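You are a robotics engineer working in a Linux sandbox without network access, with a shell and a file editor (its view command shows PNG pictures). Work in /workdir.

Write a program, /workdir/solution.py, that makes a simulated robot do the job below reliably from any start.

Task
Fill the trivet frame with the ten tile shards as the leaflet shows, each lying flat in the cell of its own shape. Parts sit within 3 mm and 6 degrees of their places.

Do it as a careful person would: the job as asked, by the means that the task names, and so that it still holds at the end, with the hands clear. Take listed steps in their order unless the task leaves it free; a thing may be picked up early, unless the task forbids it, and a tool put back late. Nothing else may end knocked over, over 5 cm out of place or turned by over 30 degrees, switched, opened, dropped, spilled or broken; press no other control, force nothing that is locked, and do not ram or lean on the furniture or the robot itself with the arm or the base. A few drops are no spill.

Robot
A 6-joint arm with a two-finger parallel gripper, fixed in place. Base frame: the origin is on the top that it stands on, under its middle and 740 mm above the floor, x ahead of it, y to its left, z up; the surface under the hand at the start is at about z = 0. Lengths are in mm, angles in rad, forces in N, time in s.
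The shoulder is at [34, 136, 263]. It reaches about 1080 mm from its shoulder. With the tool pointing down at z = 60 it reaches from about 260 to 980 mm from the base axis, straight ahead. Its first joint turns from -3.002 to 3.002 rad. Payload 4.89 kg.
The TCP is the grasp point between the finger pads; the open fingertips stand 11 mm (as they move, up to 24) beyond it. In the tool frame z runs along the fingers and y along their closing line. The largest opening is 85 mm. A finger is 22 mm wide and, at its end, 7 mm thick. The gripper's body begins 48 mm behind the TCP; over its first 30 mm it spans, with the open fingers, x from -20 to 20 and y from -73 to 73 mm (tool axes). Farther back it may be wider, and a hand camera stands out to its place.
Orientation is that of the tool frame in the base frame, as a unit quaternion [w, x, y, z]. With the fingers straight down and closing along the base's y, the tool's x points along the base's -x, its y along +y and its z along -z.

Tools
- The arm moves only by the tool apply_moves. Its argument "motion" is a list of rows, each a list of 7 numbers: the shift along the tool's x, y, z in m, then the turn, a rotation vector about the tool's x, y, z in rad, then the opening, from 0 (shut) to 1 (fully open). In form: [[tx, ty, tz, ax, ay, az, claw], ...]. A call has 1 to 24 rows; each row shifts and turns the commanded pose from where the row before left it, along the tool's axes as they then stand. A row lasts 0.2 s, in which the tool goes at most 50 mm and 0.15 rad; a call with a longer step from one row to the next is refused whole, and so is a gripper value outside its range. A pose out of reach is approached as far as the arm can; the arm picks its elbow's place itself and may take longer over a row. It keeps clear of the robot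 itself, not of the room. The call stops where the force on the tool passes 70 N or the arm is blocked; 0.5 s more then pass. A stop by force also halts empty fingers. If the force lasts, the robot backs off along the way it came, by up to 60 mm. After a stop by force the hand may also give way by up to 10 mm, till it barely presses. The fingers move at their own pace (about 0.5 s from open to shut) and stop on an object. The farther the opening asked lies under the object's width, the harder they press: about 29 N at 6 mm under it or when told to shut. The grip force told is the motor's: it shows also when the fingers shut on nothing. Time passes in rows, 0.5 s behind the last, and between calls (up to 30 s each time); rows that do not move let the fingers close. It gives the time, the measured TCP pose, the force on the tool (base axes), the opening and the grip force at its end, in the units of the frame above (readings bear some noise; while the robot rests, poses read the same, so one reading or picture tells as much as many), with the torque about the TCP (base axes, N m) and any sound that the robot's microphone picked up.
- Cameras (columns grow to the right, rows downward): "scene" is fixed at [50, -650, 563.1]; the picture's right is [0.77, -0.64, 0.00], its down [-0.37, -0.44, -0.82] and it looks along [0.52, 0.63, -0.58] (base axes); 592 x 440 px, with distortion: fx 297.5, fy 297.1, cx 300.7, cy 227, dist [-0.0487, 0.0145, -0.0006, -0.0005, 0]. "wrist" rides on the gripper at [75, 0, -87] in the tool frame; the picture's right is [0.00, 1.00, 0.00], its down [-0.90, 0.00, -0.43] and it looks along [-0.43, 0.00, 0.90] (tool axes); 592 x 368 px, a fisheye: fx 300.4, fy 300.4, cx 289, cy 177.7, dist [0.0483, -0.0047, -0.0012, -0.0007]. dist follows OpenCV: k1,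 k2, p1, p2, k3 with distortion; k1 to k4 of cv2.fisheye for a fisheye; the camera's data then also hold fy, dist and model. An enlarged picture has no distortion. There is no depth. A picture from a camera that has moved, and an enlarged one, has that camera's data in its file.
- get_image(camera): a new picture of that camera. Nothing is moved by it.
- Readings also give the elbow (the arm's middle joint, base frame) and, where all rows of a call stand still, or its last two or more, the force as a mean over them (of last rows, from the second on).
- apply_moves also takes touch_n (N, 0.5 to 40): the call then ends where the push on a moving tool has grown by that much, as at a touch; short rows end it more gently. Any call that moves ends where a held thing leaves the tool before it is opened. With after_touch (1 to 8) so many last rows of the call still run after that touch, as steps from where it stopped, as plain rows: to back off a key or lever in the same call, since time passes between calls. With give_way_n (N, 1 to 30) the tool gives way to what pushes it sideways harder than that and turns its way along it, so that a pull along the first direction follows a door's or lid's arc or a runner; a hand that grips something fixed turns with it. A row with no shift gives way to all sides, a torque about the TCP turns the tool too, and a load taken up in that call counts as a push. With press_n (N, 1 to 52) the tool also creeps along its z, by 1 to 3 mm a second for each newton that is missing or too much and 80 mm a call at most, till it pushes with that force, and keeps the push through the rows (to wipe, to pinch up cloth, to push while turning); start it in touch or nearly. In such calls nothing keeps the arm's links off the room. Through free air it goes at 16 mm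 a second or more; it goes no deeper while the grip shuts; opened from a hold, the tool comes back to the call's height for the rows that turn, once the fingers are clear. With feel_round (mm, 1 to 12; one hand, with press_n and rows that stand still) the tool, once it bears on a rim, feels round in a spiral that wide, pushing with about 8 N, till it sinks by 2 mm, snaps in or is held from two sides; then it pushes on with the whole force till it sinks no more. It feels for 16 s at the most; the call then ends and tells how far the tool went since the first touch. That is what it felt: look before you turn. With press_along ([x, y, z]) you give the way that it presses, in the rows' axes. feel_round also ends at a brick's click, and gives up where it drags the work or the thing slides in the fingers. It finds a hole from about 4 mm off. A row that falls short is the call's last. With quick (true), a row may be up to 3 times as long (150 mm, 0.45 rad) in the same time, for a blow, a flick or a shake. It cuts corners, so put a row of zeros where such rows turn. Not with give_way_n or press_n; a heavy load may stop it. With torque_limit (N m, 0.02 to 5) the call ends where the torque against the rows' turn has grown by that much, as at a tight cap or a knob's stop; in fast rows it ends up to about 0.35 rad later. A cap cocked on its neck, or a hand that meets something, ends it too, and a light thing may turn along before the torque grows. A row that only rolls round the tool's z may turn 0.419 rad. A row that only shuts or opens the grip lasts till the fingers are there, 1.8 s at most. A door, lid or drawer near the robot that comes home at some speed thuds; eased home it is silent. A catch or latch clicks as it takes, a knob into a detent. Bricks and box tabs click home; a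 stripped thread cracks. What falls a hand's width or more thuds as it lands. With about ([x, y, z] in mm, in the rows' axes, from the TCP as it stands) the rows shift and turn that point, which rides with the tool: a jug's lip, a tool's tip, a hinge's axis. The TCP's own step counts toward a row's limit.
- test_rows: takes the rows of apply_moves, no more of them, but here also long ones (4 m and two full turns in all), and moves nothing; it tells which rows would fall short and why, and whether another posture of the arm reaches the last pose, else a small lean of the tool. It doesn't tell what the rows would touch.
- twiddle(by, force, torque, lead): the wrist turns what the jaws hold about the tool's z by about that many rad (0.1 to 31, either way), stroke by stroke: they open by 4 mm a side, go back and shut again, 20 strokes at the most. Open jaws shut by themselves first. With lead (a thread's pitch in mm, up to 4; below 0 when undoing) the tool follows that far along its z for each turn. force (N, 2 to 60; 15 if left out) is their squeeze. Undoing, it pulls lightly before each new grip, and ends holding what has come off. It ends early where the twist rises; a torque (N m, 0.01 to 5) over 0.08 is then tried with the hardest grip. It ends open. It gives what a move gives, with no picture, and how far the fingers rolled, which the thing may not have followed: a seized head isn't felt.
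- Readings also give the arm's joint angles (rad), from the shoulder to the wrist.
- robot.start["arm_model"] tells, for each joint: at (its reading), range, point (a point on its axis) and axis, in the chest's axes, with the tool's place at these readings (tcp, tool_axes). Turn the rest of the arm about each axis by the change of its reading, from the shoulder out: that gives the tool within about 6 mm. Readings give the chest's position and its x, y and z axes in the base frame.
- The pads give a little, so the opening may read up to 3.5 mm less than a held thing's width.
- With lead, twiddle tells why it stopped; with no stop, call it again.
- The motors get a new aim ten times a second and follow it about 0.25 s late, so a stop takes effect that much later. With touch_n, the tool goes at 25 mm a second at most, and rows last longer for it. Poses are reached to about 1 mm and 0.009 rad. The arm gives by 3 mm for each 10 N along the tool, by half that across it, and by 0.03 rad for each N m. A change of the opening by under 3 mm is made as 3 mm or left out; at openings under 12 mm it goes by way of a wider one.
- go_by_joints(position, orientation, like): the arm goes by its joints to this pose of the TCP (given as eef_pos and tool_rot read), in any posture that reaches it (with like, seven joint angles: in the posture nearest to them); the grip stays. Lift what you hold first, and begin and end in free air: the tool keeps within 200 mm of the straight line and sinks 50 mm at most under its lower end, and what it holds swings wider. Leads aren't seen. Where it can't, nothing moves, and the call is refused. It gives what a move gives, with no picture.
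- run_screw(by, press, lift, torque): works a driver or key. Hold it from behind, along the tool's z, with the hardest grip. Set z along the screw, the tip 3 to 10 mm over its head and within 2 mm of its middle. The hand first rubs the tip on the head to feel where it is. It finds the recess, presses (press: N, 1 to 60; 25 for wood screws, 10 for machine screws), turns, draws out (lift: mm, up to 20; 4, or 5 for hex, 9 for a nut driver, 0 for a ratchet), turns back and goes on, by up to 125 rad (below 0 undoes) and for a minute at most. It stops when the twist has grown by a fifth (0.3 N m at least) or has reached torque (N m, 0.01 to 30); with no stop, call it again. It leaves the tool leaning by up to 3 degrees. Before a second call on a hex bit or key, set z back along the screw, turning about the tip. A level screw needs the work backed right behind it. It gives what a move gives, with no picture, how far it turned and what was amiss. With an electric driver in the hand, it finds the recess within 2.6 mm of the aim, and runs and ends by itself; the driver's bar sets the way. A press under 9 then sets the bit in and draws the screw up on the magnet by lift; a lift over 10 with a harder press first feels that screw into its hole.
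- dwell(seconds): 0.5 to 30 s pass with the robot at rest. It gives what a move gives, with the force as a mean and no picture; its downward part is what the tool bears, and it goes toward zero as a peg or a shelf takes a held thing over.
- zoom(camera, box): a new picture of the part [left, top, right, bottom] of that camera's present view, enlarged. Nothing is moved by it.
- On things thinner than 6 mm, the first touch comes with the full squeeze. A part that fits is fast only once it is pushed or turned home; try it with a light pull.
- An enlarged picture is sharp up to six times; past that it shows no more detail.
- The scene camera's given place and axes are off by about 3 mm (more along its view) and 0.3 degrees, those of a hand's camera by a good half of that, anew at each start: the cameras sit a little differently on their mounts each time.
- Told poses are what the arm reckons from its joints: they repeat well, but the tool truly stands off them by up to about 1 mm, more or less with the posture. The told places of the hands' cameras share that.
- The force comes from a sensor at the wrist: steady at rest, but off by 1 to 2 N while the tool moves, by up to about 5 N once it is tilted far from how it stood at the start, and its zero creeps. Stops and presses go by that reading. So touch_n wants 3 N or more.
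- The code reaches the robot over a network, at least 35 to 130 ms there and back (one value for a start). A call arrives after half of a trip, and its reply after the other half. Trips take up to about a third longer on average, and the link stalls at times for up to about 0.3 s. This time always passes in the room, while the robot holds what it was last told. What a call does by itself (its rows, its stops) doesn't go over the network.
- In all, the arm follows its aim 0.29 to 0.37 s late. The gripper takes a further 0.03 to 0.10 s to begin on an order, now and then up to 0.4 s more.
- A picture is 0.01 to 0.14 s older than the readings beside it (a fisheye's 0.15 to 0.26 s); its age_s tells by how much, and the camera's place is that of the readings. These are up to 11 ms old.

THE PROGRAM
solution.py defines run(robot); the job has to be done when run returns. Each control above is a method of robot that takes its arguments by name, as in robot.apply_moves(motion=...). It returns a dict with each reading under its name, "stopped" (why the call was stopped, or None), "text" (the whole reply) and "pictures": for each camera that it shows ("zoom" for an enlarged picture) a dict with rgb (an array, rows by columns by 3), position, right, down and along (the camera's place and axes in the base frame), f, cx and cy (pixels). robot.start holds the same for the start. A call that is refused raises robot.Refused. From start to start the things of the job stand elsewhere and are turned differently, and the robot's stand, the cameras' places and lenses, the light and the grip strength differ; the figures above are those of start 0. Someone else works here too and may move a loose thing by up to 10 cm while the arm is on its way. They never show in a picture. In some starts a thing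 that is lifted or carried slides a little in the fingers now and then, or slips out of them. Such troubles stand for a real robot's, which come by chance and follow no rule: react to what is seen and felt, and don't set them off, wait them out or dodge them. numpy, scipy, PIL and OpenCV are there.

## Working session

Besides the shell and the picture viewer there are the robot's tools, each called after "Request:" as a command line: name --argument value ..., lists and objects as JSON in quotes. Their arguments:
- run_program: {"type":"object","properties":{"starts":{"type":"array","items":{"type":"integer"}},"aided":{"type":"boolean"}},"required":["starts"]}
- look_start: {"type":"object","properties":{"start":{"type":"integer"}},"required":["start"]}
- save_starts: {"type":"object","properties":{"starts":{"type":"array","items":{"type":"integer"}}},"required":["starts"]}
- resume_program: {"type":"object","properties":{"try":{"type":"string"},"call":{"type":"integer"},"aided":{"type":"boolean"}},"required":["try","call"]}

Start 0 reads:
clock: 0.0
eef_pos: [581.3, 236.1, 303.8]
tool_rot: [0.0, 0.0, 1.0, 0.001]
contact_force: [0.0, 0.0, 0.0]
torque: [0.0, 0.0, 0.0]
opening: 85.3
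grasp_force: 0.1
joint angles: [0.188, 0.208, 0.0, 1.71, 1.918, 1.569, 0.188]
elbow: [145.1, 23.0, 679.0]
chest position: [0.1, 0.0, 263.0]
chest axes: [[1.0, 0.0, 0.0], [0.0, 1.0, 0.0], [0.0, 0.0, 1.0]]
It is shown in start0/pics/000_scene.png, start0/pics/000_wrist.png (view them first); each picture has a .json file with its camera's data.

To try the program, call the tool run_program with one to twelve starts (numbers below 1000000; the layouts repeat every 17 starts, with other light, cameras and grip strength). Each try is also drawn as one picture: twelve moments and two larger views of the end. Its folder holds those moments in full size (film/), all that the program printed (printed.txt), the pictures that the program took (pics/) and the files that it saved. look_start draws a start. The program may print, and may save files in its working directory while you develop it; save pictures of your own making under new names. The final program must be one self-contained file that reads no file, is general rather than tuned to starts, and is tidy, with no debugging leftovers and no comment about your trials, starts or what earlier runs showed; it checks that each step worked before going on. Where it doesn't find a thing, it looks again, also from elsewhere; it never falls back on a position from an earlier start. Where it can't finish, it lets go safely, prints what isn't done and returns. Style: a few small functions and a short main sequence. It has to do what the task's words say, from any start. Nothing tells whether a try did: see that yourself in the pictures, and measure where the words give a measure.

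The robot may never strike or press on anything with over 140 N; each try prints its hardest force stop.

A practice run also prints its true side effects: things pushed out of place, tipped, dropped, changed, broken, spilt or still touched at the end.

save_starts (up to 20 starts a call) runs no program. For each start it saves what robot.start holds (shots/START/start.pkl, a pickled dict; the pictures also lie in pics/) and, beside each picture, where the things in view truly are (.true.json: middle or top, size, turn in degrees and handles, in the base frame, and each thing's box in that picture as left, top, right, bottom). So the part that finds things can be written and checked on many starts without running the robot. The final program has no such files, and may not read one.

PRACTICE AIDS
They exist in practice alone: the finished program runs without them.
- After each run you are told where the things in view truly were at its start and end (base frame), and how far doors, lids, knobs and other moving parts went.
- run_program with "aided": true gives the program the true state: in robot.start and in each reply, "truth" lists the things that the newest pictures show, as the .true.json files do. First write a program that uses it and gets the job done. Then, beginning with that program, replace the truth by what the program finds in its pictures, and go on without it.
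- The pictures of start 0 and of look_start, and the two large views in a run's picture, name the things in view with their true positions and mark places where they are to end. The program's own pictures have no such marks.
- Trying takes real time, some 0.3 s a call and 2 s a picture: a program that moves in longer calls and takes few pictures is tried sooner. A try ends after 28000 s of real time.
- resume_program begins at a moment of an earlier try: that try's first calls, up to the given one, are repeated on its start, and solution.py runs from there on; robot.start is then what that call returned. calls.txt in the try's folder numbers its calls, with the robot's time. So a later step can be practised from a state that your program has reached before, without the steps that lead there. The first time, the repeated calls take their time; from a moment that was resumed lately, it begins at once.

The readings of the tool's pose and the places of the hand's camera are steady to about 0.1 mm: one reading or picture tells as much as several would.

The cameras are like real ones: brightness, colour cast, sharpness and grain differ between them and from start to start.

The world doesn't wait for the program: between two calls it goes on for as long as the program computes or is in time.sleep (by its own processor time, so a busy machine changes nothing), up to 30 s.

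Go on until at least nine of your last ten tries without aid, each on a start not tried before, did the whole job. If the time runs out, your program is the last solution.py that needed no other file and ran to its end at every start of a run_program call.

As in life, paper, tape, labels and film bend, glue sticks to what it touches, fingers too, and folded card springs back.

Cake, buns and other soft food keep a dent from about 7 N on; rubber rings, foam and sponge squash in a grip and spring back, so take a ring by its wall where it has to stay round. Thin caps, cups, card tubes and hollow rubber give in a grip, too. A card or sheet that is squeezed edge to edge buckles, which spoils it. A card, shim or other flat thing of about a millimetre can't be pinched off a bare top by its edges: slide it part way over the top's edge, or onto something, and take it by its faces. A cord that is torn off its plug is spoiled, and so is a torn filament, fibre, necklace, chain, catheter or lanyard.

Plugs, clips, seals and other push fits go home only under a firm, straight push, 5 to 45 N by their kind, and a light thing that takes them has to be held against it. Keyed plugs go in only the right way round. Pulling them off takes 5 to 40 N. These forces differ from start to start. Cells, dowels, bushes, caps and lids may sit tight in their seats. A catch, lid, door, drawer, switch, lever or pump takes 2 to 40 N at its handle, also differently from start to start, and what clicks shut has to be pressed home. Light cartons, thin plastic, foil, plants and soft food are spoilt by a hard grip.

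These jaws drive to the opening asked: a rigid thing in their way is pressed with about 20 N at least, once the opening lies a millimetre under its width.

```bash
cd /workdir; ls -laR . | head -50; cat start0/pics/*.json; nproc; python3 -c "import cv2, scipy, numpy; print(cv2.__version__, scipy.__version__, numpy.__version__)"
```

```text
.:
total 16
drwxr-xr-x  4 agent agent 4096 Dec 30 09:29 .
drwxr-xr-x 22 root  root  4096 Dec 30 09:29 ..
drwxr-xr-x  2 agent agent 4096 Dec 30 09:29 pics
drwxr-xr-x  3 agent agent 4096 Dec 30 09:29 start0

./pics:
total 8
drwxr-xr-x 2 agent agent 4096 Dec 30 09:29 .
drwxr-xr-x 4 agent agent 4096 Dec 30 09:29 ..

./start0:
total 12
drwxr-xr-x 3 agent agent 4096 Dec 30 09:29 .
drwxr-xr-x 4 agent agent 4096 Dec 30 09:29 ..
drwxr-xr-x 2 agent agent 4096 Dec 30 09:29 pics

./start0/pics:
total 784
drwxr-xr-x 2 agent agent   4096 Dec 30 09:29 .
drwxr-xr-x 3 agent agent   4096 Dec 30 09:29 ..
-rw-r--r-- 1 agent agent    275 Jan  1  1970 000_scene.json
-rw-r--r-- 1 agent agent 463728 Jan  1  1970 000_scene.png
-rw-r--r-- 1 agent agent    268 Jan  1  1970 000_wrist.json
-rw-r--r-- 1 agent agent 318016 Jan  1  1970 000_wrist.png
{"position": [50.0, -650.0, 563.1], "right": [0.7693, -0.6389, 0.0], "down": [-0.3692, -0.4446, -0.8161], "along": [0.5214, 0.6278, -0.5779], "f": 297.5, "cx": 300.7, "cy": 227.0, "fy": 297.1, "dist": [-0.0487, 0.0145, -0.0006, -0.0005, 0], "model": "radial", "age_s": 0.027}{"position": [506.8, 236.1, 391.3], "right": [0.0019, 1.0, 0.0018], "down": [0.9038, -0.0025, 0.428], "along": [0.428, 0.0009, -0.9038], "f": 300.4, "cx": 289.0, "cy": 177.7, "fy": 300.4, "dist": [0.0483, -0.0047, -0.0012, -0.0007], "model": "fisheye", "age_s": 0.192}2
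4.12.0 1.16.1 2.3.5
```

View /workdir/start0/pics/000_scene.png

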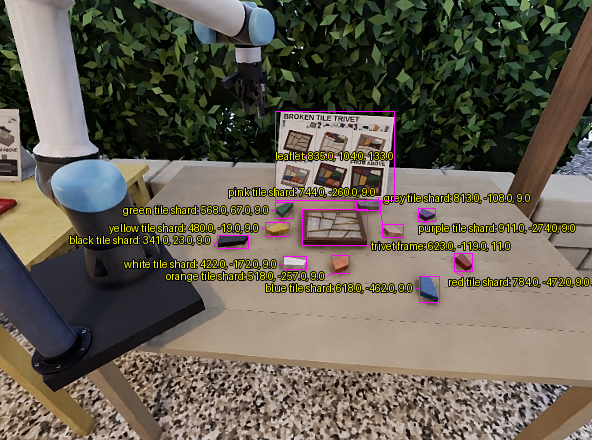

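View /workdir/start0/pics/000_wrist.png

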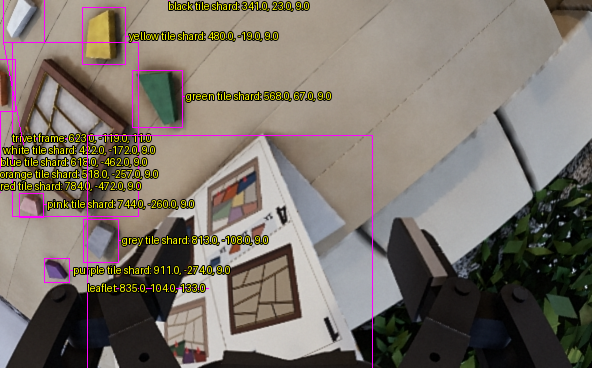

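Request:
save_starts --starts '[0,1,2,3,4,5,6,7,8,9,10,11,12,13,14,15,16]'

```text
shots/0: start.pkl, pics/000_scene.true.json, pics/000_wrist.true.json
shots/1: start.pkl, pics/000_scene.true.json, pics/000_wrist.true.json
shots/2: start.pkl, pics/000_scene.true.json, pics/000_wrist.true.json
shots/3: start.pkl, pics/000_scene.true.json, pics/000_wrist.true.json
shots/4: start.pkl, pics/000_scene.true.json, pics/000_wrist.true.json
shots/5: start.pkl, pics/000_scene.true.json, pics/000_wrist.true.json
shots/6: start.pkl, pics/000_scene.true.json, pics/000_wrist.true.json
shots/7: start.pkl, pics/000_scene.true.json, pics/000_wrist.true.json
shots/8: start.pkl, pics/000_scene.true.json, pics/000_wrist.true.json
shots/9: start.pkl, pics/000_scene.true.json, pics/000_wrist.true.json
shots/10: start.pkl, pics/000_scene.true.json, pics/000_wrist.true.json
shots/11: start.pkl, pics/000_scene.true.json, pics/000_wrist.true.json
shots/12: start.pkl, pics/000_scene.true.json, pics/000_wrist.true.json
shots/13: start.pkl, pics/000_scene.true.json, pics/000_wrist.true.json
shots/14: start.pkl, pics/000_scene.true.json, pics/000_wrist.true.json
shots/15: start.pkl, pics/000_scene.true.json, pics/000_wrist.true.json
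shots/16: start.pkl, pics/000_scene.true.json, pics/000_wrist.true.json
```

```bash
cd /workdir; ls shots shots/0 shots/0/pics; cat shots/0/pics/*scene*.true.json; python3 -c "
import pickle
d=pickle.load(open('shots/0/start.pkl','rb'))
for k,v in d.items():
    if k!='pictures': print(k,v)
for c,p in d['pictures'].items():
    print(c,{k:(v if k!='rgb' else v.shape) for k,v in p.items()})
"
```

```text
shots:
0
1
10
11
12
13
14
15
16
2
3
4
5
6
7
8
9

shots/0:
pics
start.pkl

shots/0/pics:
000_scene.json
000_scene.png
000_scene.true.json
000_wrist.json
000_wrist.png
000_wrist.true.json
{"time_s": 0.0, "things": [{"name": "trivet frame", "centre": [623.0, -119.0, 11.0], "size": [192.0, 172.0, 22.0], "yaw": -41.0, "tilt": 0, "foot_top_z": [0.0, 22.0], "box": [302, 209, 367, 245]}, {"name": "red tile shard", "centre": [784.0, -472.0, 9.0], "size": [49.0, 33.0, 17.0], "yaw": 71.0, "tilt": 0, "foot_top_z": [0.0, 17.0], "box": [454, 253, 472, 271]}, {"name": "purple tile shard", "centre": [911.0, -274.0, 9.0], "size": [52.0, 42.0, 17.0], "yaw": -85.0, "tilt": 0, "foot_top_z": [0.0, 17.0], "box": [418, 208, 435, 221]}, {"name": "white tile shard", "centre": [422.0, -172.0, 9.0], "size": [63.0, 33.0, 17.0], "yaw": 137.0, "tilt": 0, "foot_top_z": [0.0, 17.0], "box": [283, 256, 306, 269]}, {"name": "green tile shard", "centre": [568.0, 67.0, 9.0], "size": [78.0, 44.0, 17.0], "yaw": 14.0, "tilt": 0, "foot_top_z": [0.0, 17.0], "box": [275, 202, 293, 218]}, {"name": "grey tile shard", "centre": [813.0, -108.0, 9.0], "size": [39.0, 84.0, 17.0], "yaw": -129.0, "tilt": 0, "foot_top_z": [0.0, 17.0], "box": [356, 200, 380, 210]}, {"name": "yellow tile shard", "centre": [480.0, -19.0, 9.0], "size": [48.0, 66.0, 17.0], "yaw": -87.0, "tilt": 0, "foot_top_z": [0.0, 17.0], "box": [265, 222,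 289, 236]}, {"name": "black tile shard", "centre": [341.0, 23.0, 9.0], "size": [86.0, 42.0, 17.0], "yaw": 141.0, "tilt": 0, "foot_top_z": [0.0, 17.0], "box": [217, 235, 248, 248]}, {"name": "blue tile shard", "centre": [618.0, -462.0, 9.0], "size": [68.0, 40.0, 17.0], "yaw": -146.0, "tilt": 0, "foot_top_z": [0.0, 17.0], "box": [419, 276, 439, 302]}, {"name": "orange tile shard", "centre": [518.0, -257.0, 9.0], "size": [66.0, 39.0, 17.0], "yaw": -11.0, "tilt": 0, "foot_top_z": [0.0, 17.0], "box": [331, 255, 349, 273]}, {"name": "pink tile shard", "centre": [744.0, -260.0, 9.0], "size": [52.0, 36.0, 17.0], "yaw": 74.0, "tilt": 0, "foot_top_z": [0.0, 17.0], "box": [382, 224, 403, 237]}, {"name": "leaflet", "centre": [835.0, 104.0, 133.0], "size": [420.0, 193.0, 265.0], "yaw": -50.0, "tilt": 0, "foot_top_z": [0.0, 265.0], "box": [275, 111, 394, 200]}]}stopped None
text clock: 0.0
eef_pos: [581.3, 236.1, 303.8]
tool_rot: [0.0, 0.0, 1.0, 0.001]
contact_force: [0.0, 0.0, 0.0]
torque: [0.0, 0.0, 0.0]
opening: 85.3
grasp_force: 0.1
joint angles: [0.188, 0.208, 0.0, 1.71, 1.918, 1.569, 0.188]
elbow: [145.1, 23.0, 679.0]
chest position: [0.1, 0.0, 263.0]
chest axes: [[1.0, 0.0, 0.0], [0.0, 1.0, 0.0], [0.0, 0.0, 1.0]]
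clock 0.0
eef_pos [581.3, 236.1, 303.8]
tool_rot [0.0, 0.0, 1.0, 0.001]
contact_force [0.0, 0.0, 0.0]
torque [0.0, 0.0, 0.0]
opening 85.3
grasp_force 0.1
joint angles [0.188, 0.208, 0.0, 1.71, 1.918, 1.569, 0.188]
elbow [145.1, 23.0, 679.0]
chest position [0.1, 0.0, 263.0]
chest axes [[1.0, 0.0, 0.0], [0.0, 1.0, 0.0], [0.0, 0.0, 1.0]]
arm_model {'at': [0.1885, 0.20752, 0.0, 1.70972, 1.91742, 1.56992, 0.1885], 'range': [[-2.96706, 2.96706], [-1.65806, 1.95477], [0.0, 0.0], [0.03491, 2.86234], [-1.15192, 4.76475], [-2.96706, 2.96706], [-3.05433, 3.05433]], 'point': [[60.0, 0.0, 0.0], [34.1, 135.6, 0.0], [34.1, 135.6, 0.0], [144.7, 23.3, 415.9], [506.9, 92.4, 282.8], [483.1, 217.1, 282.8], [581.3, 236.0, 182.9]], 'axis': [[0.0, 0.0, 1.0], [-0.1874, 0.9823, 0.0], [0.0, 0.0, 0.0], [-0.1874, 0.9823, 0.0], [0.1874, -0.9823, 0.0], [-0.9823, -0.1874, -0.0003], [0.0001, 0.0009, -1.0]], 'slides': [False, False, False, False, False, False, False], 'tcp': [581.3, 236.1, 40.8], 'tool_axes': [[-1.0, -0.0001, -0.0001], [-0.0001, 1.0, 0.0009], [0.0001, 0.0009, -1.0]]}
scene {'position': array([  50. , -650. ,  563.1]), 'right': array([ 0.7693, -0.6389,  0.    ]), 'down': array([-0.3692, -0.4446, -0.8161]), 'along': array([ 0.5214,  0.6278, -0.5779]), 'f': 297.5, 'cx': 300.7, 'cy': 227.0, 'fy': 297.1, 'dist': array([-0.0487,  0.0145, -0.0006, -0.0005,  0.    ]), 'model': 'radial', 'age_s': 0.027, 'rgb': (440, 592, 3)}
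wrist {'position': array([506.8, 236.1, 391.3]), 'right': array([0.0019, 1.    , 0.0018]), 'down': array([ 0.9038, -0.0025,  0.428 ]), 'along': array([ 4.280e-01,  9.000e-04, -9.038e-01]), 'f': 300.4, 'cx': 289.0, 'cy': 177.7, 'fy': 300.4, 'dist': array([ 0.0483, -0.0047, -0.0012, -0.0007]), 'model': 'fisheye', 'age_s': 0.192, 'rgb': (368, 592, 3)}
```

```bash
cd /workdir; mkdir -p view; python3 -c "
import pickle, json, cv2, numpy as np
ims=[]
for s in range(17):
    d=pickle.load(open(f'shots/{s}/start.pkl','rb'))
    im=d['pictures']['scene']['rgb'][:,:,::-1].copy()
    cv2.putText(im,str(s),(10,30),0,1,(0,255,255),2)
    ims.append(cv2.resize(im,(592,440)))
    t=json.load(open(f'shots/{s}/pics/000_scene.true.json'))['things']
    print(s,d['eef_pos'],d['tool_rot'],d['chest position'],d['arm_model']['point'][1],d['pictures']['scene']['position'],d['pictures']['scene']['rgb'].shape, d['pictures']['wrist']['rgb'].shape,round(d['pictures']['wrist']['f']),len(t))
    for x in t:
        if 'shard' not in x['name']: print('    ',x['name'],x['centre'],x['size'],x['yaw'],x['foot_top_z'])
    sh=[x for x in t if 'shard' in x['name']]
    print('    ',[ (x['name'].split()[0],int(x['size'][0]),int(x['size'][1])) for x in sh], sh[0]['size'][2])
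    c=np.array([x['centre'] for x in sh]); print('    ',c.min(0),c.max(0), np.hypot(c[:,0],c[:,1]).min(), np.hypot(c[:,0],c[:,1]).max())
ims.append(ims[0]*0)
for k in range(2):
    cv2.imwrite(f'view/scenes{k}.png',np.vstack([np.hstack(ims[k*9+r*3:k*9+r*3+3]) for r in range(3)]))
"
```

```text
0 [581.3, 236.1, 303.8] [0.0, 0.0, 1.0, 0.001] [0.1, 0.0, 263.0] [34.1, 135.6, 0.0] [  50.  -650.   563.1] (440, 592, 3) (368, 592, 3) 300 12
     trivet frame [623.0, -119.0, 11.0] [192.0, 172.0, 22.0] -41.0 [0.0, 22.0]
     leaflet [835.0, 104.0, 133.0] [420.0, 193.0, 265.0] -50.0 [0.0, 265.0]
     [('red', 49, 33), ('purple', 52, 42), ('white', 63, 33), ('green', 78, 44), ('grey', 39, 84), ('yellow', 48, 66), ('black', 86, 42), ('blue', 68, 40), ('orange', 66, 39), ('pink', 52, 36)] 17.0
     [ 341. -472.    9.] [911.  67.   9.] 341.77477964296895 951.313302755722
1 [129.7, -447.7, 257.9] [0.0, 0.0, 1.0, 0.0] [0.2, 0.1, 263.0] [196.5, -20.0, 0.0] [ 400. -500.  563.] (440, 592, 3) (368, 592, 3) 300 11
     trivet frame [380.0, -477.0, 11.0] [192.0, 172.0, 22.0] -180.0 [0.0, 22.0]
     [('red', 49, 33), ('purple', 52, 42), ('white', 63, 33), ('green', 78, 44), ('grey', 39, 84), ('yellow', 48, 66), ('black', 86, 42), ('blue', 68, 40), ('orange', 66, 39), ('pink', 52, 36)] 17.0
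     [  39. -861.    9.] [ 496. -163.    9.] 275.77164466275354 882.5854066321288
2 [443.2, -51.5, 259.9] [0.0, 0.0, 1.0, -0.001] [-0.1, 0.1, 263.0] [124.5, 122.0, 0.0] [ 400. -500.  723.] (440, 592, 3) (368, 592, 3) 300 11
     trivet frame [464.0, -294.0, 11.0] [192.0, 172.0, 22.0] 179.0 [0.0, 22.0]
     [('red', 49, 33), ('purple', 52, 42), ('white', 63, 33), ('green', 78, 44), ('grey', 39, 84), ('yellow', 48, 66), ('black', 86, 42), ('blue', 68, 40), ('orange', 66, 39), ('pink', 52, 36)] 17.0
     [ 112. -488.    9.] [ 803. -133.    9.] 301.56922919953223 882.7213603397167
3 [362.2, -378.8, 255.5] [0.0, 0.0, 1.0, 0.0] [-0.0, 0.0, 262.9] [187.4, 53.0, 0.0] [400.  500.  723.1] (440, 592, 3) (368, 592, 3) 300 12
     trivet frame [415.0, -260.0, 11.0] [192.0, 172.0, 22.0] -176.0 [0.0, 22.0]
     leaflet [454.0, -626.0, 133.0] [420.0, 193.0, 265.0] -179.0 [0.0, 265.0]
     [('red', 49, 33), ('purple', 52, 42), ('white', 63, 33), ('green', 78, 44), ('grey', 39, 84), ('yellow', 48, 66), ('black', 86, 42), ('blue', 68, 40), ('orange', 66, 39), ('pink', 52, 36)] 17.0
     [ 194. -461.    9.] [781. -61.   9.] 322.56782232578627 839.9059471155089
4 [368.3, -432.3, 242.2] [0.0, 0.0, 1.0, 0.0] [-0.0, 0.2, 263.0] [189.0, 49.2, 0.0] [400. 650. 723.] (440, 592, 3) (368, 592, 3) 300 12
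     trivet frame [530.0, -220.0, 11.0] [192.0, 172.0, 22.0] 180.0 [0.0, 22.0]
     leaflet [481.0, -561.0, 133.0] [420.0, 193.0, 265.0] -175.0 [0.0, 265.0]
     [('red', 49, 33), ('purple', 52, 42), ('white', 63, 33), ('green', 78, 44), ('grey', 39, 84), ('yellow', 48, 66), ('black', 86, 42), ('blue', 68, 40), ('orange', 66, 39), ('pink', 52, 36)] 17.0
     [ 292. -395.    9.] [917.  -4.   9.] 400.42477445832446 959.0881085698019
5 [434.7, -386.6, 334.6] [0.0, 0.001, 1.0, 0.0] [-0.0, -0.2, 262.8] [179.9, 68.4, 0.0] [  50. -650.  723.] (440, 592, 3) (368, 592, 3) 300 12
     trivet frame [453.0, -200.0, 11.0] [192.0, 172.0, 22.0] -177.0 [0.0, 22.0]
     leaflet [366.0, -566.0, 133.0] [420.0, 193.0, 265.0] 179.0 [0.0, 265.0]
     [('red', 49, 33), ('purple', 52, 42), ('white', 63, 33), ('green', 78, 44), ('grey', 39, 84), ('yellow', 48, 66), ('black', 86, 42), ('blue', 68, 40), ('orange', 66, 39), ('pink', 52, 36)] 17.0
     [ 153. -438.    9.] [714.  11.   9.] 282.630500831032 796.2844968979366
6 [482.1, -30.7, 262.5] [-0.001, 0.001, 1.0, 0.001] [-0.1, -0.1, 263.0] [113.1, 127.4, 0.0] [ 400.  -500.   723.1] (440, 592, 3) (368, 592, 3) 300 11
     trivet frame [525.0, -307.0, 11.0] [192.0, 172.0, 22.0] -178.0 [0.0, 22.0]
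     [('red', 49, 33), ('purple', 52, 42), ('white', 63, 33), ('green', 78, 44), ('grey', 39, 84), ('yellow', 48, 66), ('black', 86, 42), ('blue', 68, 40), ('orange', 66, 39), ('pink', 52, 36)] 17.0
     [ 157. -511.    9.] [932. -90.   9.] 377.22407134221964 992.4056630229394
7 [378.9, -310.9, 315.7] [0.0, 0.0, 1.0, 0.0] [0.0, -0.0, 262.8] [181.6, 65.2, 0.0] [400.  650.  563.1] (440, 592, 3) (368, 592, 3) 300 12
     trivet frame [654.0, -226.0, 11.0] [192.0, 172.0, 22.0] -76.0 [0.0, 22.0]
     leaflet [539.0, -566.0, 133.0] [420.0, 193.0, 265.0] -179.0 [0.0, 265.0]
     [('red', 49, 33), ('purple', 52, 42), ('white', 63, 33), ('green', 78, 44), ('grey', 39, 84), ('yellow', 48, 66), ('black', 86, 42), ('blue', 68, 40), ('orange', 66, 39), ('pink', 52, 36)] 17.0
     [ 383. -397.    9.] [901.  -5.   9.] 430.69478752360124 947.4439297393805
8 [351.5, -492.8, 309.9] [0.001, 0.0, 1.0, 0.0] [-0.2, 0.0, 263.0] [191.9, 40.5, 0.0] [  50.  -650.   563.1] (440, 592, 3) (368, 592, 3) 300 12
     trivet frame [355.0, -585.0, 11.0] [192.0, 172.0, 22.0] -6.0 [0.0, 22.0]
     leaflet [680.0, -509.0, 133.0] [420.0, 193.0, 265.0] -91.0 [0.0, 265.0]
     [('red', 49, 33), ('purple', 52, 42), ('white', 63, 33), ('green', 78, 44), ('grey', 39, 84), ('yellow', 48, 66), ('black', 86, 42), ('blue', 68, 40), ('orange', 66, 39), ('pink', 52, 36)] 17.0
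     [ 113. -896.    9.] [ 528. -257.    9.] 297.06901555025894 951.4283998283844
9 [429.2, -249.7, 273.0] [0.0, -0.001, 1.0, 0.0] [0.2, 0.1, 262.9] [168.1, 85.8, 0.0] [ 220. -650.  563.] (440, 592, 3) (368, 592, 3) 300 11
     trivet frame [623.0, -140.0, 11.0] [192.0, 172.0, 22.0] 118.0 [0.0, 22.0]
     [('red', 49, 33), ('purple', 52, 42), ('white', 63, 33), ('green', 78, 44), ('grey', 39, 84), ('yellow', 48, 66), ('black', 86, 42), ('blue', 68, 40), ('orange', 66, 39), ('pink', 52, 36)] 17.0
     [  78. -512.    9.] [ 804. -203.    9.] 390.8989639280207 924.3116357592822
10 [395.9, -232.5, 264.2] [0.0, 0.0, 1.0, 0.0] [0.2, -0.1, 262.9] [171.4, 81.4, 0.0] [  50. -650.  563.] (440, 592, 3) (368, 592, 3) 300 11
     trivet frame [513.0, -331.0, 11.0] [192.0, 172.0, 22.0] 177.0 [0.0, 22.0]
     [('red', 49, 33), ('purple', 52, 42), ('white', 63, 33), ('green', 78, 44), ('grey', 39, 84), ('yellow', 48, 66), ('black', 86, 42), ('blue', 68, 40), ('orange', 66, 39), ('pink', 52, 36)] 17.0
     [ 236. -507.    9.] [ 806. -122.    9.] 349.954282728473 855.5729074719466
11 [331.3, -514.0, 292.3] [0.0, 0.001, 1.0, 0.0] [0.1, 0.1, 263.0] [193.6, 34.6, 0.0] [  50. -650.  563.] (440, 592, 3) (368, 592, 3) 300 12
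     trivet frame [356.0, -270.0, 11.0] [192.0, 172.0, 22.0] 176.0 [0.0, 22.0]
     leaflet [334.0, -630.0, 133.0] [420.0, 193.0, 265.0] -180.0 [0.0, 265.0]
     [('red', 49, 33), ('purple', 52, 42), ('white', 63, 33), ('green', 78, 44), ('grey', 39, 84), ('yellow', 48, 66), ('black', 86, 42), ('blue', 68, 40), ('orange', 66, 39), ('pink', 52, 36)] 17.0
     [  63. -447.    9.] [ 646. -118.    9.] 274.93453766305896 683.0812543175226
12 [454.0, -261.2, 330.2] [0.0, 0.0, 1.0, 0.0] [0.0, -0.3, 263.0] [165.7, 88.7, 0.0] [  50. -650.  563.] (440, 592, 3) (368, 592, 3) 300 11
     trivet frame [378.0, -580.0, 11.0] [192.0, 172.0, 22.0] 108.0 [0.0, 22.0]
     [('red', 49, 33), ('purple', 52, 42), ('white', 63, 33), ('green', 78, 44), ('grey', 39, 84), ('yellow', 48, 66), ('black', 86, 42), ('blue', 68, 40), ('orange', 66, 39), ('pink', 52, 36)] 17.0
     [ 197. -859.    9.] [ 595. -286.    9.] 375.9414848084739 946.3033340319582
13 [441.8, -469.0, 327.4] [0.0, 0.0, 1.0, 0.0] [0.0, 0.1, 263.0] [183.7, 61.3, 0.0] [  50. -650.  563.] (440, 592, 3) (368, 592, 3) 300 12
     trivet frame [576.0, -257.0, 11.0] [192.0, 172.0, 22.0] 179.0 [0.0, 22.0]
     leaflet [569.0, -576.0, 133.0] [420.0, 193.0, 265.0] -179.0 [0.0, 265.0]
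     [('red', 49, 33), ('purple', 52, 42), ('white', 63, 33), ('green', 78, 44), ('grey', 39, 84), ('yellow', 48, 66), ('black', 86, 42), ('blue', 68, 40), ('orange', 66, 39), ('pink', 52, 36)] 17.0
     [ 346. -423.    9.] [844. -38.   9.] 418.8221579620639 914.8469817406625
14 [540.2, -85.0, 324.7] [-0.001, -0.001, 1.0, 0.001] [-0.1, 0.1, 263.2] [120.5, 124.0, 0.0] [  50. -500.  563.] (440, 592, 3) (368, 592, 3) 300 11
     trivet frame [363.0, -530.0, 11.0] [192.0, 172.0, 22.0] -91.0 [0.0, 22.0]
     [('red', 49, 33), ('purple', 52, 42), ('white', 63, 33), ('green', 78, 44), ('grey', 39, 84), ('yellow', 48, 66), ('black', 86, 42), ('blue', 68, 40), ('orange', 66, 39), ('pink', 52, 36)] 17.0
     [ 177. -891.    9.] [ 584. -212.    9.] 449.17702523615344 997.288824764421
15 [437.3, -427.6, 285.3] [0.0, 0.0, 1.0, 0.0] [0.0, 0.0, 263.1] [182.0, 64.4, 0.0] [400.  500.  723.1] (440, 592, 3) (368, 592, 3) 300 12
     trivet frame [572.0, -275.0, 11.0] [192.0, 172.0, 22.0] -178.0 [0.0, 22.0]
     leaflet [574.0, -627.0, 133.0] [420.0, 193.0, 265.0] -177.0 [0.0, 265.0]
     [('red', 49, 33), ('purple', 52, 42), ('white', 63, 33), ('green', 78, 44), ('grey', 39, 84), ('yellow', 48, 66), ('black', 86, 42), ('blue', 68, 40), ('orange', 66, 39), ('pink', 52, 36)] 17.0
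     [ 304. -459.    9.] [ 890. -102.    9.] 471.1857383240711 960.8038301339145
16 [444.4, 14.9, 283.2] [-0.001, -0.001, 1.0, 0.0] [0.2, 0.3, 263.1] [103.0, 131.1, 0.0] [ 220. -650.  723.] (440, 592, 3) (368, 592, 3) 300 12
     trivet frame [462.0, 61.0, 11.0] [192.0, 172.0, 22.0] -134.0 [0.0, 22.0]
     leaflet [717.0, -179.0, 133.0] [420.0, 193.0, 265.0] -135.0 [0.0, 265.0]
     [('red', 49, 33), ('purple', 52, 42), ('white', 63, 33), ('green', 78, 44), ('grey', 39, 84), ('yellow', 48, 66), ('black', 86, 42), ('blue', 68, 40), ('orange', 66, 39), ('pink', 52, 36)] 17.0
     [ 230. -210.    9.] [737. 386.   9.] 231.57936004747918 784.5285208327356
```

View /workdir/view/scenes0.png

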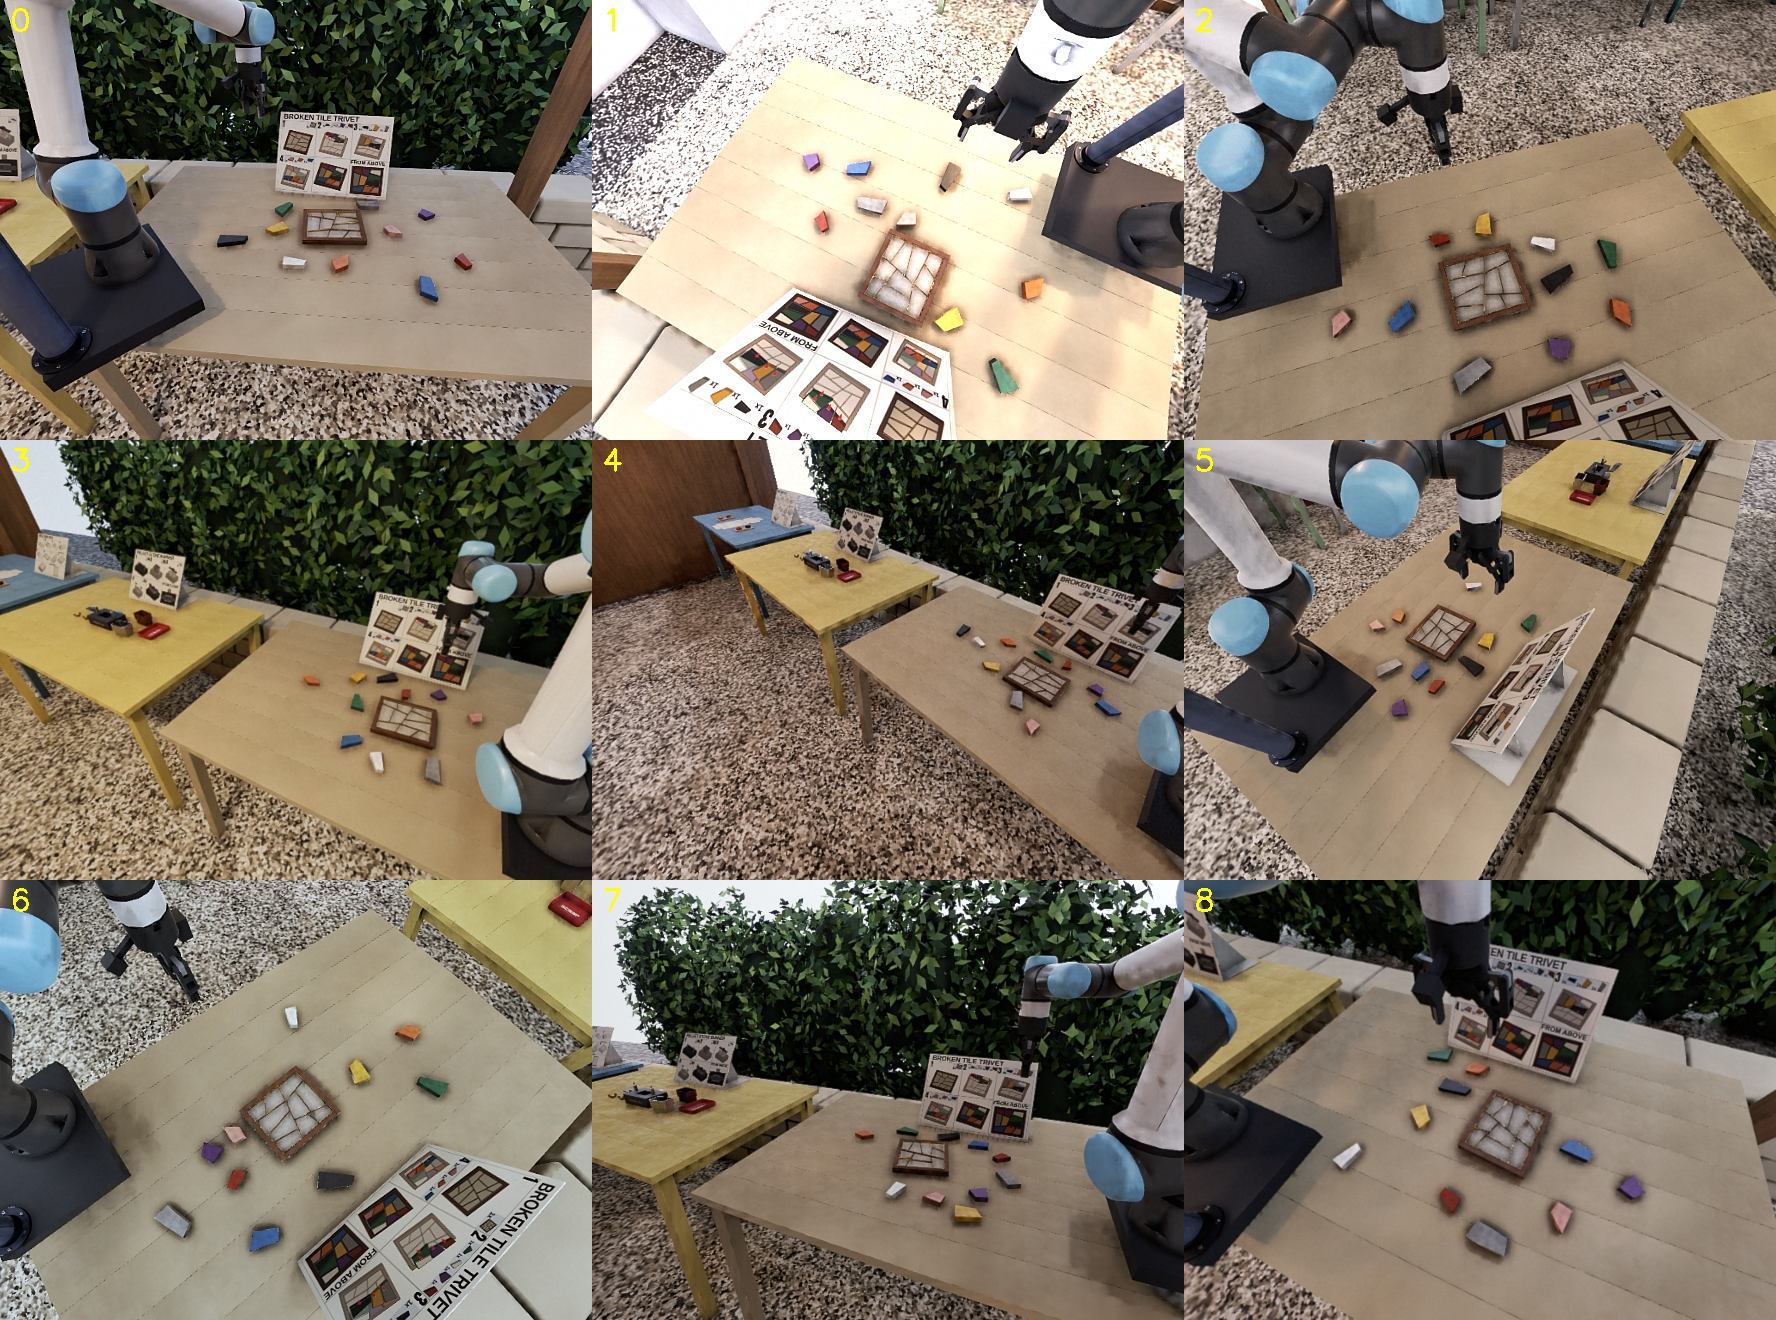

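View /workdir/view/scenes1.png

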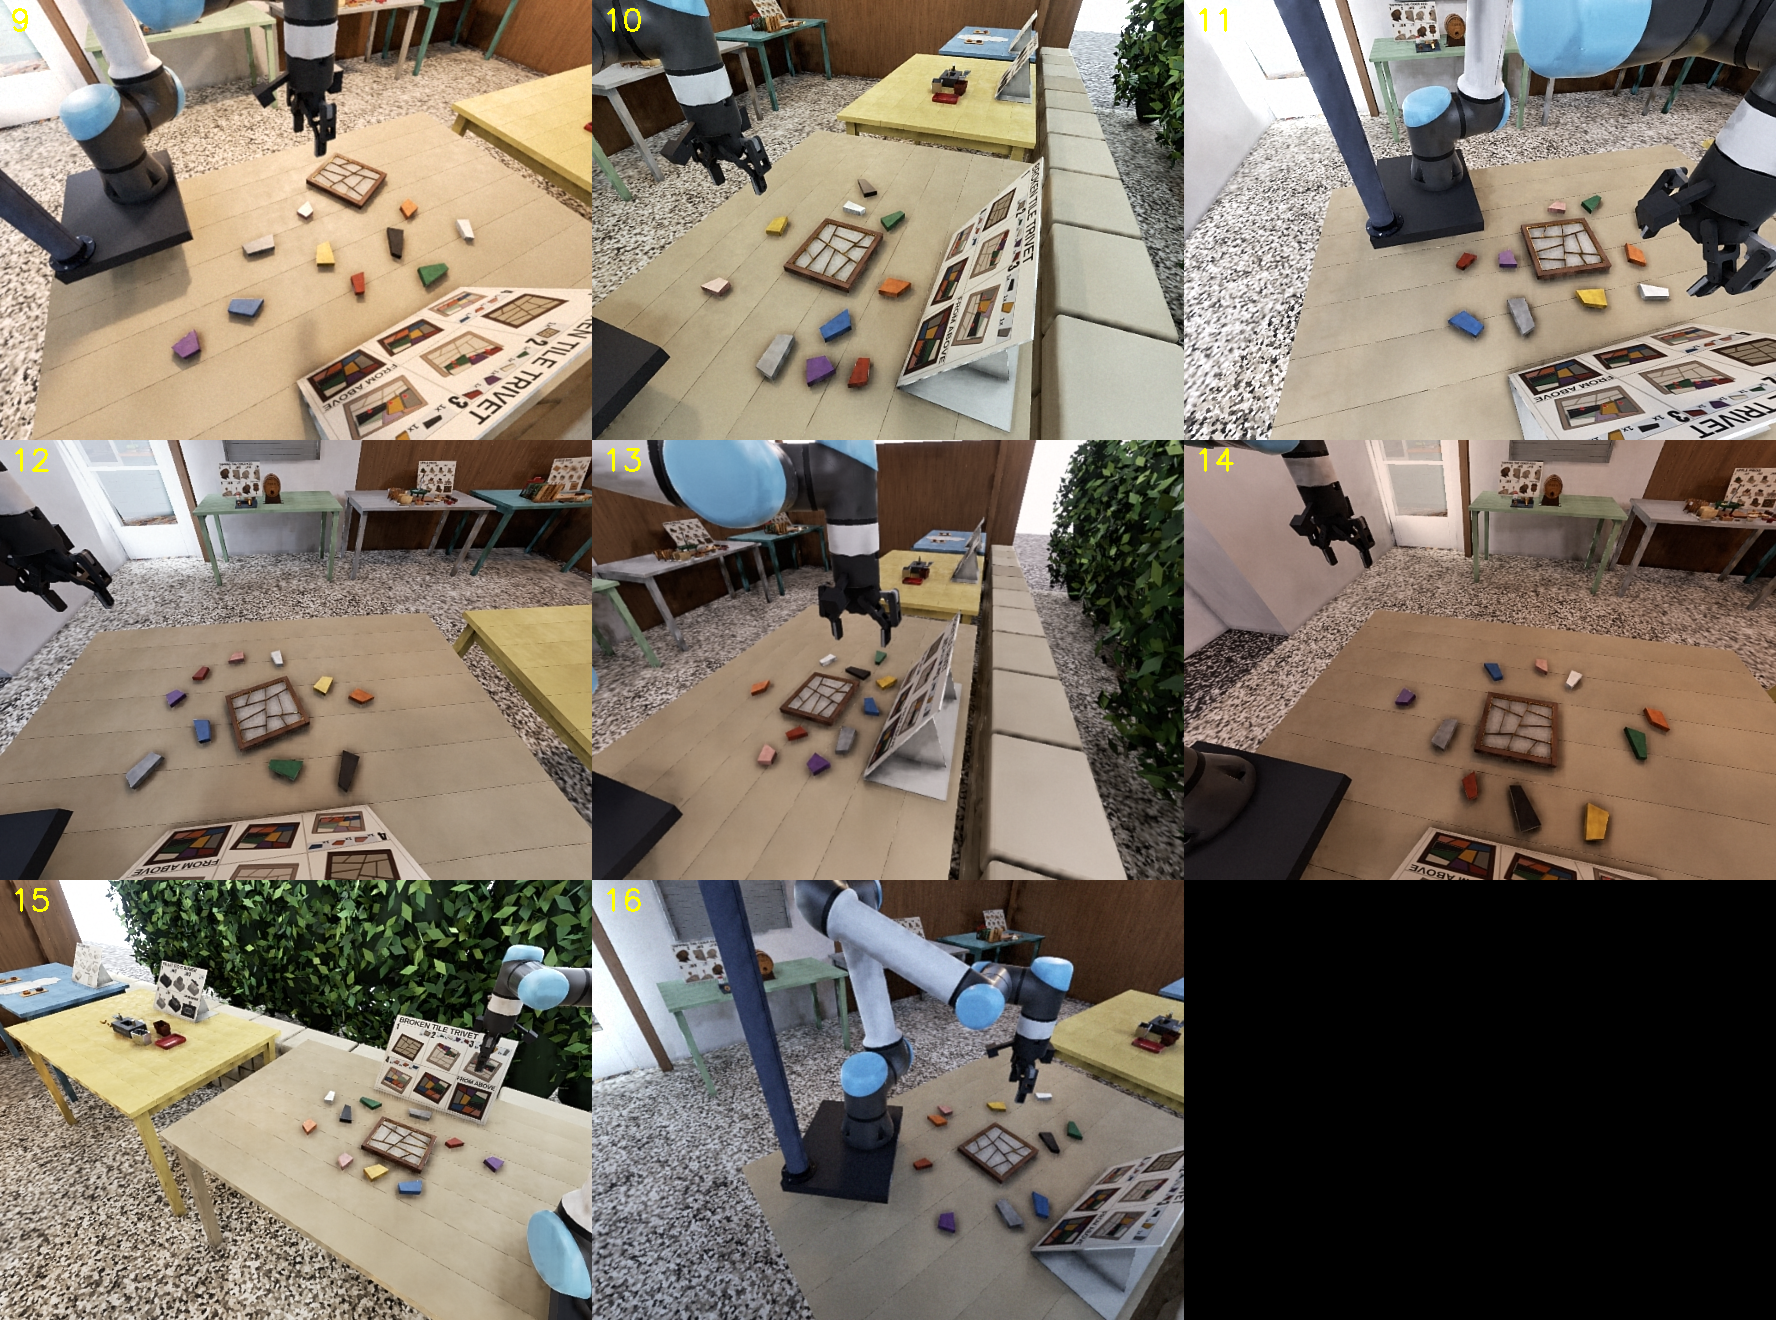

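```bash
cd /workdir; cat > solution.py <<'EOF'
import numpy as np, cv2, pickle
def run(robot):
    print(robot.start.keys())
    print(robot.start.get('truth'))
    r = robot.zoom(camera='scene', box=[275, 108, 400, 202])
    print(r['text']); print({k:(v if k!='rgb' else v.shape) for k,v in r['pictures']['zoom'].items()})
    r = robot.zoom(camera='scene', box=[330, 150, 395, 200])
    r = robot.zoom(camera='scene', box=[278, 110, 395, 160])
    r = robot.zoom(camera='scene', box=[295, 195, 375, 255])
    r = robot.zoom(camera='wrist', box=[0, 40, 160, 220])
    print(r['text']); print({k:(v if k!='rgb' else v.shape) for k,v in r['pictures']['zoom'].items()})
    r = robot.apply_moves(motion=[[0,0,-0.02,0,0,0,1]])
    print(r.keys(), r['text'], r['pictures'].keys())
    r = robot.test_rows(motion=[[0,0,-0.02,0,0,0,1],[-0.8,0,0,0,0,0,1]])
    print(r)
    r = robot.dwell(seconds=0.5)
    print(r)
EOF
```

```text
(no output)
```

Request:
run_program --starts '[0]' --aided true

```text
start 0: the program ran to its end; ended at 3 s after 8 calls; force stops 0; side effects: none; picture: runs/002_start0/film.png
truly, at the start (base frame, mm): trivet frame middle [623.0, -119.0, 11.0], turned -41.0 degrees; red tile shard middle [784.0, -472.0, 9.0], turned 71.0 degrees; purple tile shard middle [911.0, -274.0, 9.0], turned -85.0 degrees; white tile shard middle [422.0, -172.0, 9.0], turned 137.0 degrees; green tile shard middle [568.0, 67.0, 9.0], turned 14.0 degrees; grey tile shard middle [813.0, -108.0, 9.0], turned -129.0 degrees; yellow tile shard middle [480.0, -19.0, 9.0], turned -87.0 degrees; black tile shard middle [341.0, 23.0, 9.0], turned 141.0 degrees; blue tile shard middle [618.0, -462.0, 9.0], turned -146.0 degrees; orange tile shard middle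 [518.0, -257.0, 9.0], turned -11.0 degrees; pink tile shard middle [744.0, -260.0, 9.0], turned 74.0 degrees; leaflet middle [835.0, 104.0, 133.0], turned -50.0 degrees
truly, at the end (base frame, mm): trivet frame middle [623.0, -119.0, 11.0], turned -41.0 degrees; red tile shard middle [784.0, -472.0, 9.0], turned 71.0 degrees; purple tile shard middle [911.0, -274.0, 9.0], turned -85.0 degrees; white tile shard middle [422.0, -172.0, 9.0], turned 137.0 degrees; green tile shard middle [568.0, 67.0, 9.0], turned 14.0 degrees; grey tile shard middle [813.0, -108.0, 9.0], turned -129.0 degrees; yellow tile shard middle [480.0, -19.0, 9.0], turned -87.0 degrees; black tile shard middle [341.0, 23.0, 9.0], turned 141.0 degrees; blue tile shard middle [618.0, -462.0, 9.0], turned -146.0 degrees; orange tile shard middle [518.0, -257.0, 9.0], turned -11.0 degrees; pink tile shard middle [744.0, -260.0, 9.0], turned 74.0 degrees; leaflet middle [835.0, 104.0, 133.0], turned -50.0 degrees
l_rot: [0.0, 0.0, 1.0, 0.001]\ncontact_force: [-0.4, -0.5, 0.1]\nmean force: [-0.44, -0.46, -0.22]\ntorque: [0.07, -0.05, -0.01]\nopening: 85.3\ngrasp_force: 0.0\njoint angles: [0.188, 0.192, 0.0, 1.676, 1.868, 1.569, 0.188]\nelbow: [139.0, 22.0, 680.1]\nchest position: [0.1, 0.0, 263.0]\nchest axes: [[1.0, 0.0, 0.0], [0.0, 1.0, 0.0], [0.0, 0.0, 1.0]]', 'clock': 3.0, 'eef_pos': [581.1, 236.1, 323.6], 'tool_rot': [0.0, 0.0, 1.0, 0.001], 'contact_force': [-0.4, -0.5, 0.1], 'mean force': [-0.44, -0.46, -0.22], 'torque': [0.07, -0.05, -0.01], 'opening': 85.3, 'grasp_force': 0.0, 'joint angles': [0.188, 0.192, 0.0, 1.676, 1.868, 1.569, 0.188], 'elbow': [139.0, 22.0, 680.1], 'chest position': [0.1, 0.0, 263.0], 'chest axes': [[1.0, 0.0, 0.0], [0.0, 1.0, 0.0], [0.0, 0.0, 1.0]], 'truth': [{'name':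 'trivet frame', 'centre': [623.0, -119.0, 11.0], 'size': [192.0, 172.0, 22.0], 'yaw': -41.0, 'tilt': 0, 'foot_top_z': [0.0, 22.0]}, {'name': 'red tile shard', 'centre': [784.0, -472.0, 9.0], 'size': [49.0, 33.0, 17.0], 'yaw': 71.0, 'tilt': 0, 'foot_top_z': [0.0, 17.0]}, {'name': 'purple tile shard', 'centre': [911.0, -274.0, 9.0], 'size': [52.0, 42.0, 17.0], 'yaw': -85.0, 'tilt': 0, 'foot_top_z': [0.0, 17.0]}, {'name': 'white tile shard', 'centre': [422.0, -172.0, 9.0], 'size': [63.0, 33.0, 17.0], 'yaw': 137.0, 'tilt': 0, 'foot_top_z': [0.0, 17.0]}, {'name': 'green tile shard', 'centre': [568.0, 67.0, 9.0], 'size': [78.0, 44.0, 17.0], 'yaw': 14.0, 'tilt': 0, 'foot_top_z': [0.0, 17.0]}, {'name': 'grey tile shard', 'centre': [813.0, -108.0, 9.0], 'size': [39.0, 84.0, 17.0], 'yaw': -129.0, 'tilt': 0, 'foot_top_z': [0.0, 17.0]}, {'name': 'yellow tile shard', 'centre': [480.0, -19.0, 9.0], 'size': [48.0, 66.0, 17.0], 'yaw': -87.0, 'tilt': 0, 'foot_top_z': [0.0, 17.0]}, {'name': 'black tile shard', 'centre': [341.0, 23.0, 9.0], 'size': [86.0, 42.0, 17.0], 'yaw': 141.0, 'tilt': 0, 'foot_top_z': [0.0, 17.0]}, {'name': 'blue tile shard', 'centre': [618.0, -462.0, 9.0], 'size': [68.0, 40.0, 17.0], 'yaw': -146.0, 'tilt': 0, 'foot_top_z': [0.0, 17.0]}, {'name': 'orange tile shard', 'centre': [518.0, -257.0, 9.0], 'size': [66.0, 39.0, 17.0], 'yaw': -11.0, 'tilt': 0, 'foot_top_z': [0.0, 17.0]}, {'name': 'pink tile shard', 'centre': [744.0, -260.0, 9.0], 'size': [52.0, 36.0, 17.0], 'yaw': 74.0, 'tilt': 0, 'foot_top_z': [0.0, 17.0]}, {'name': 'leaflet', 'centre': [835.0, 104.0, 133.0], 'size': [420.0, 193.0, 265.0], 'yaw': -50.0, 'tilt': 0, 'foot_top_z': [0.0, 265.0]}], 'pictures': {}}
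```

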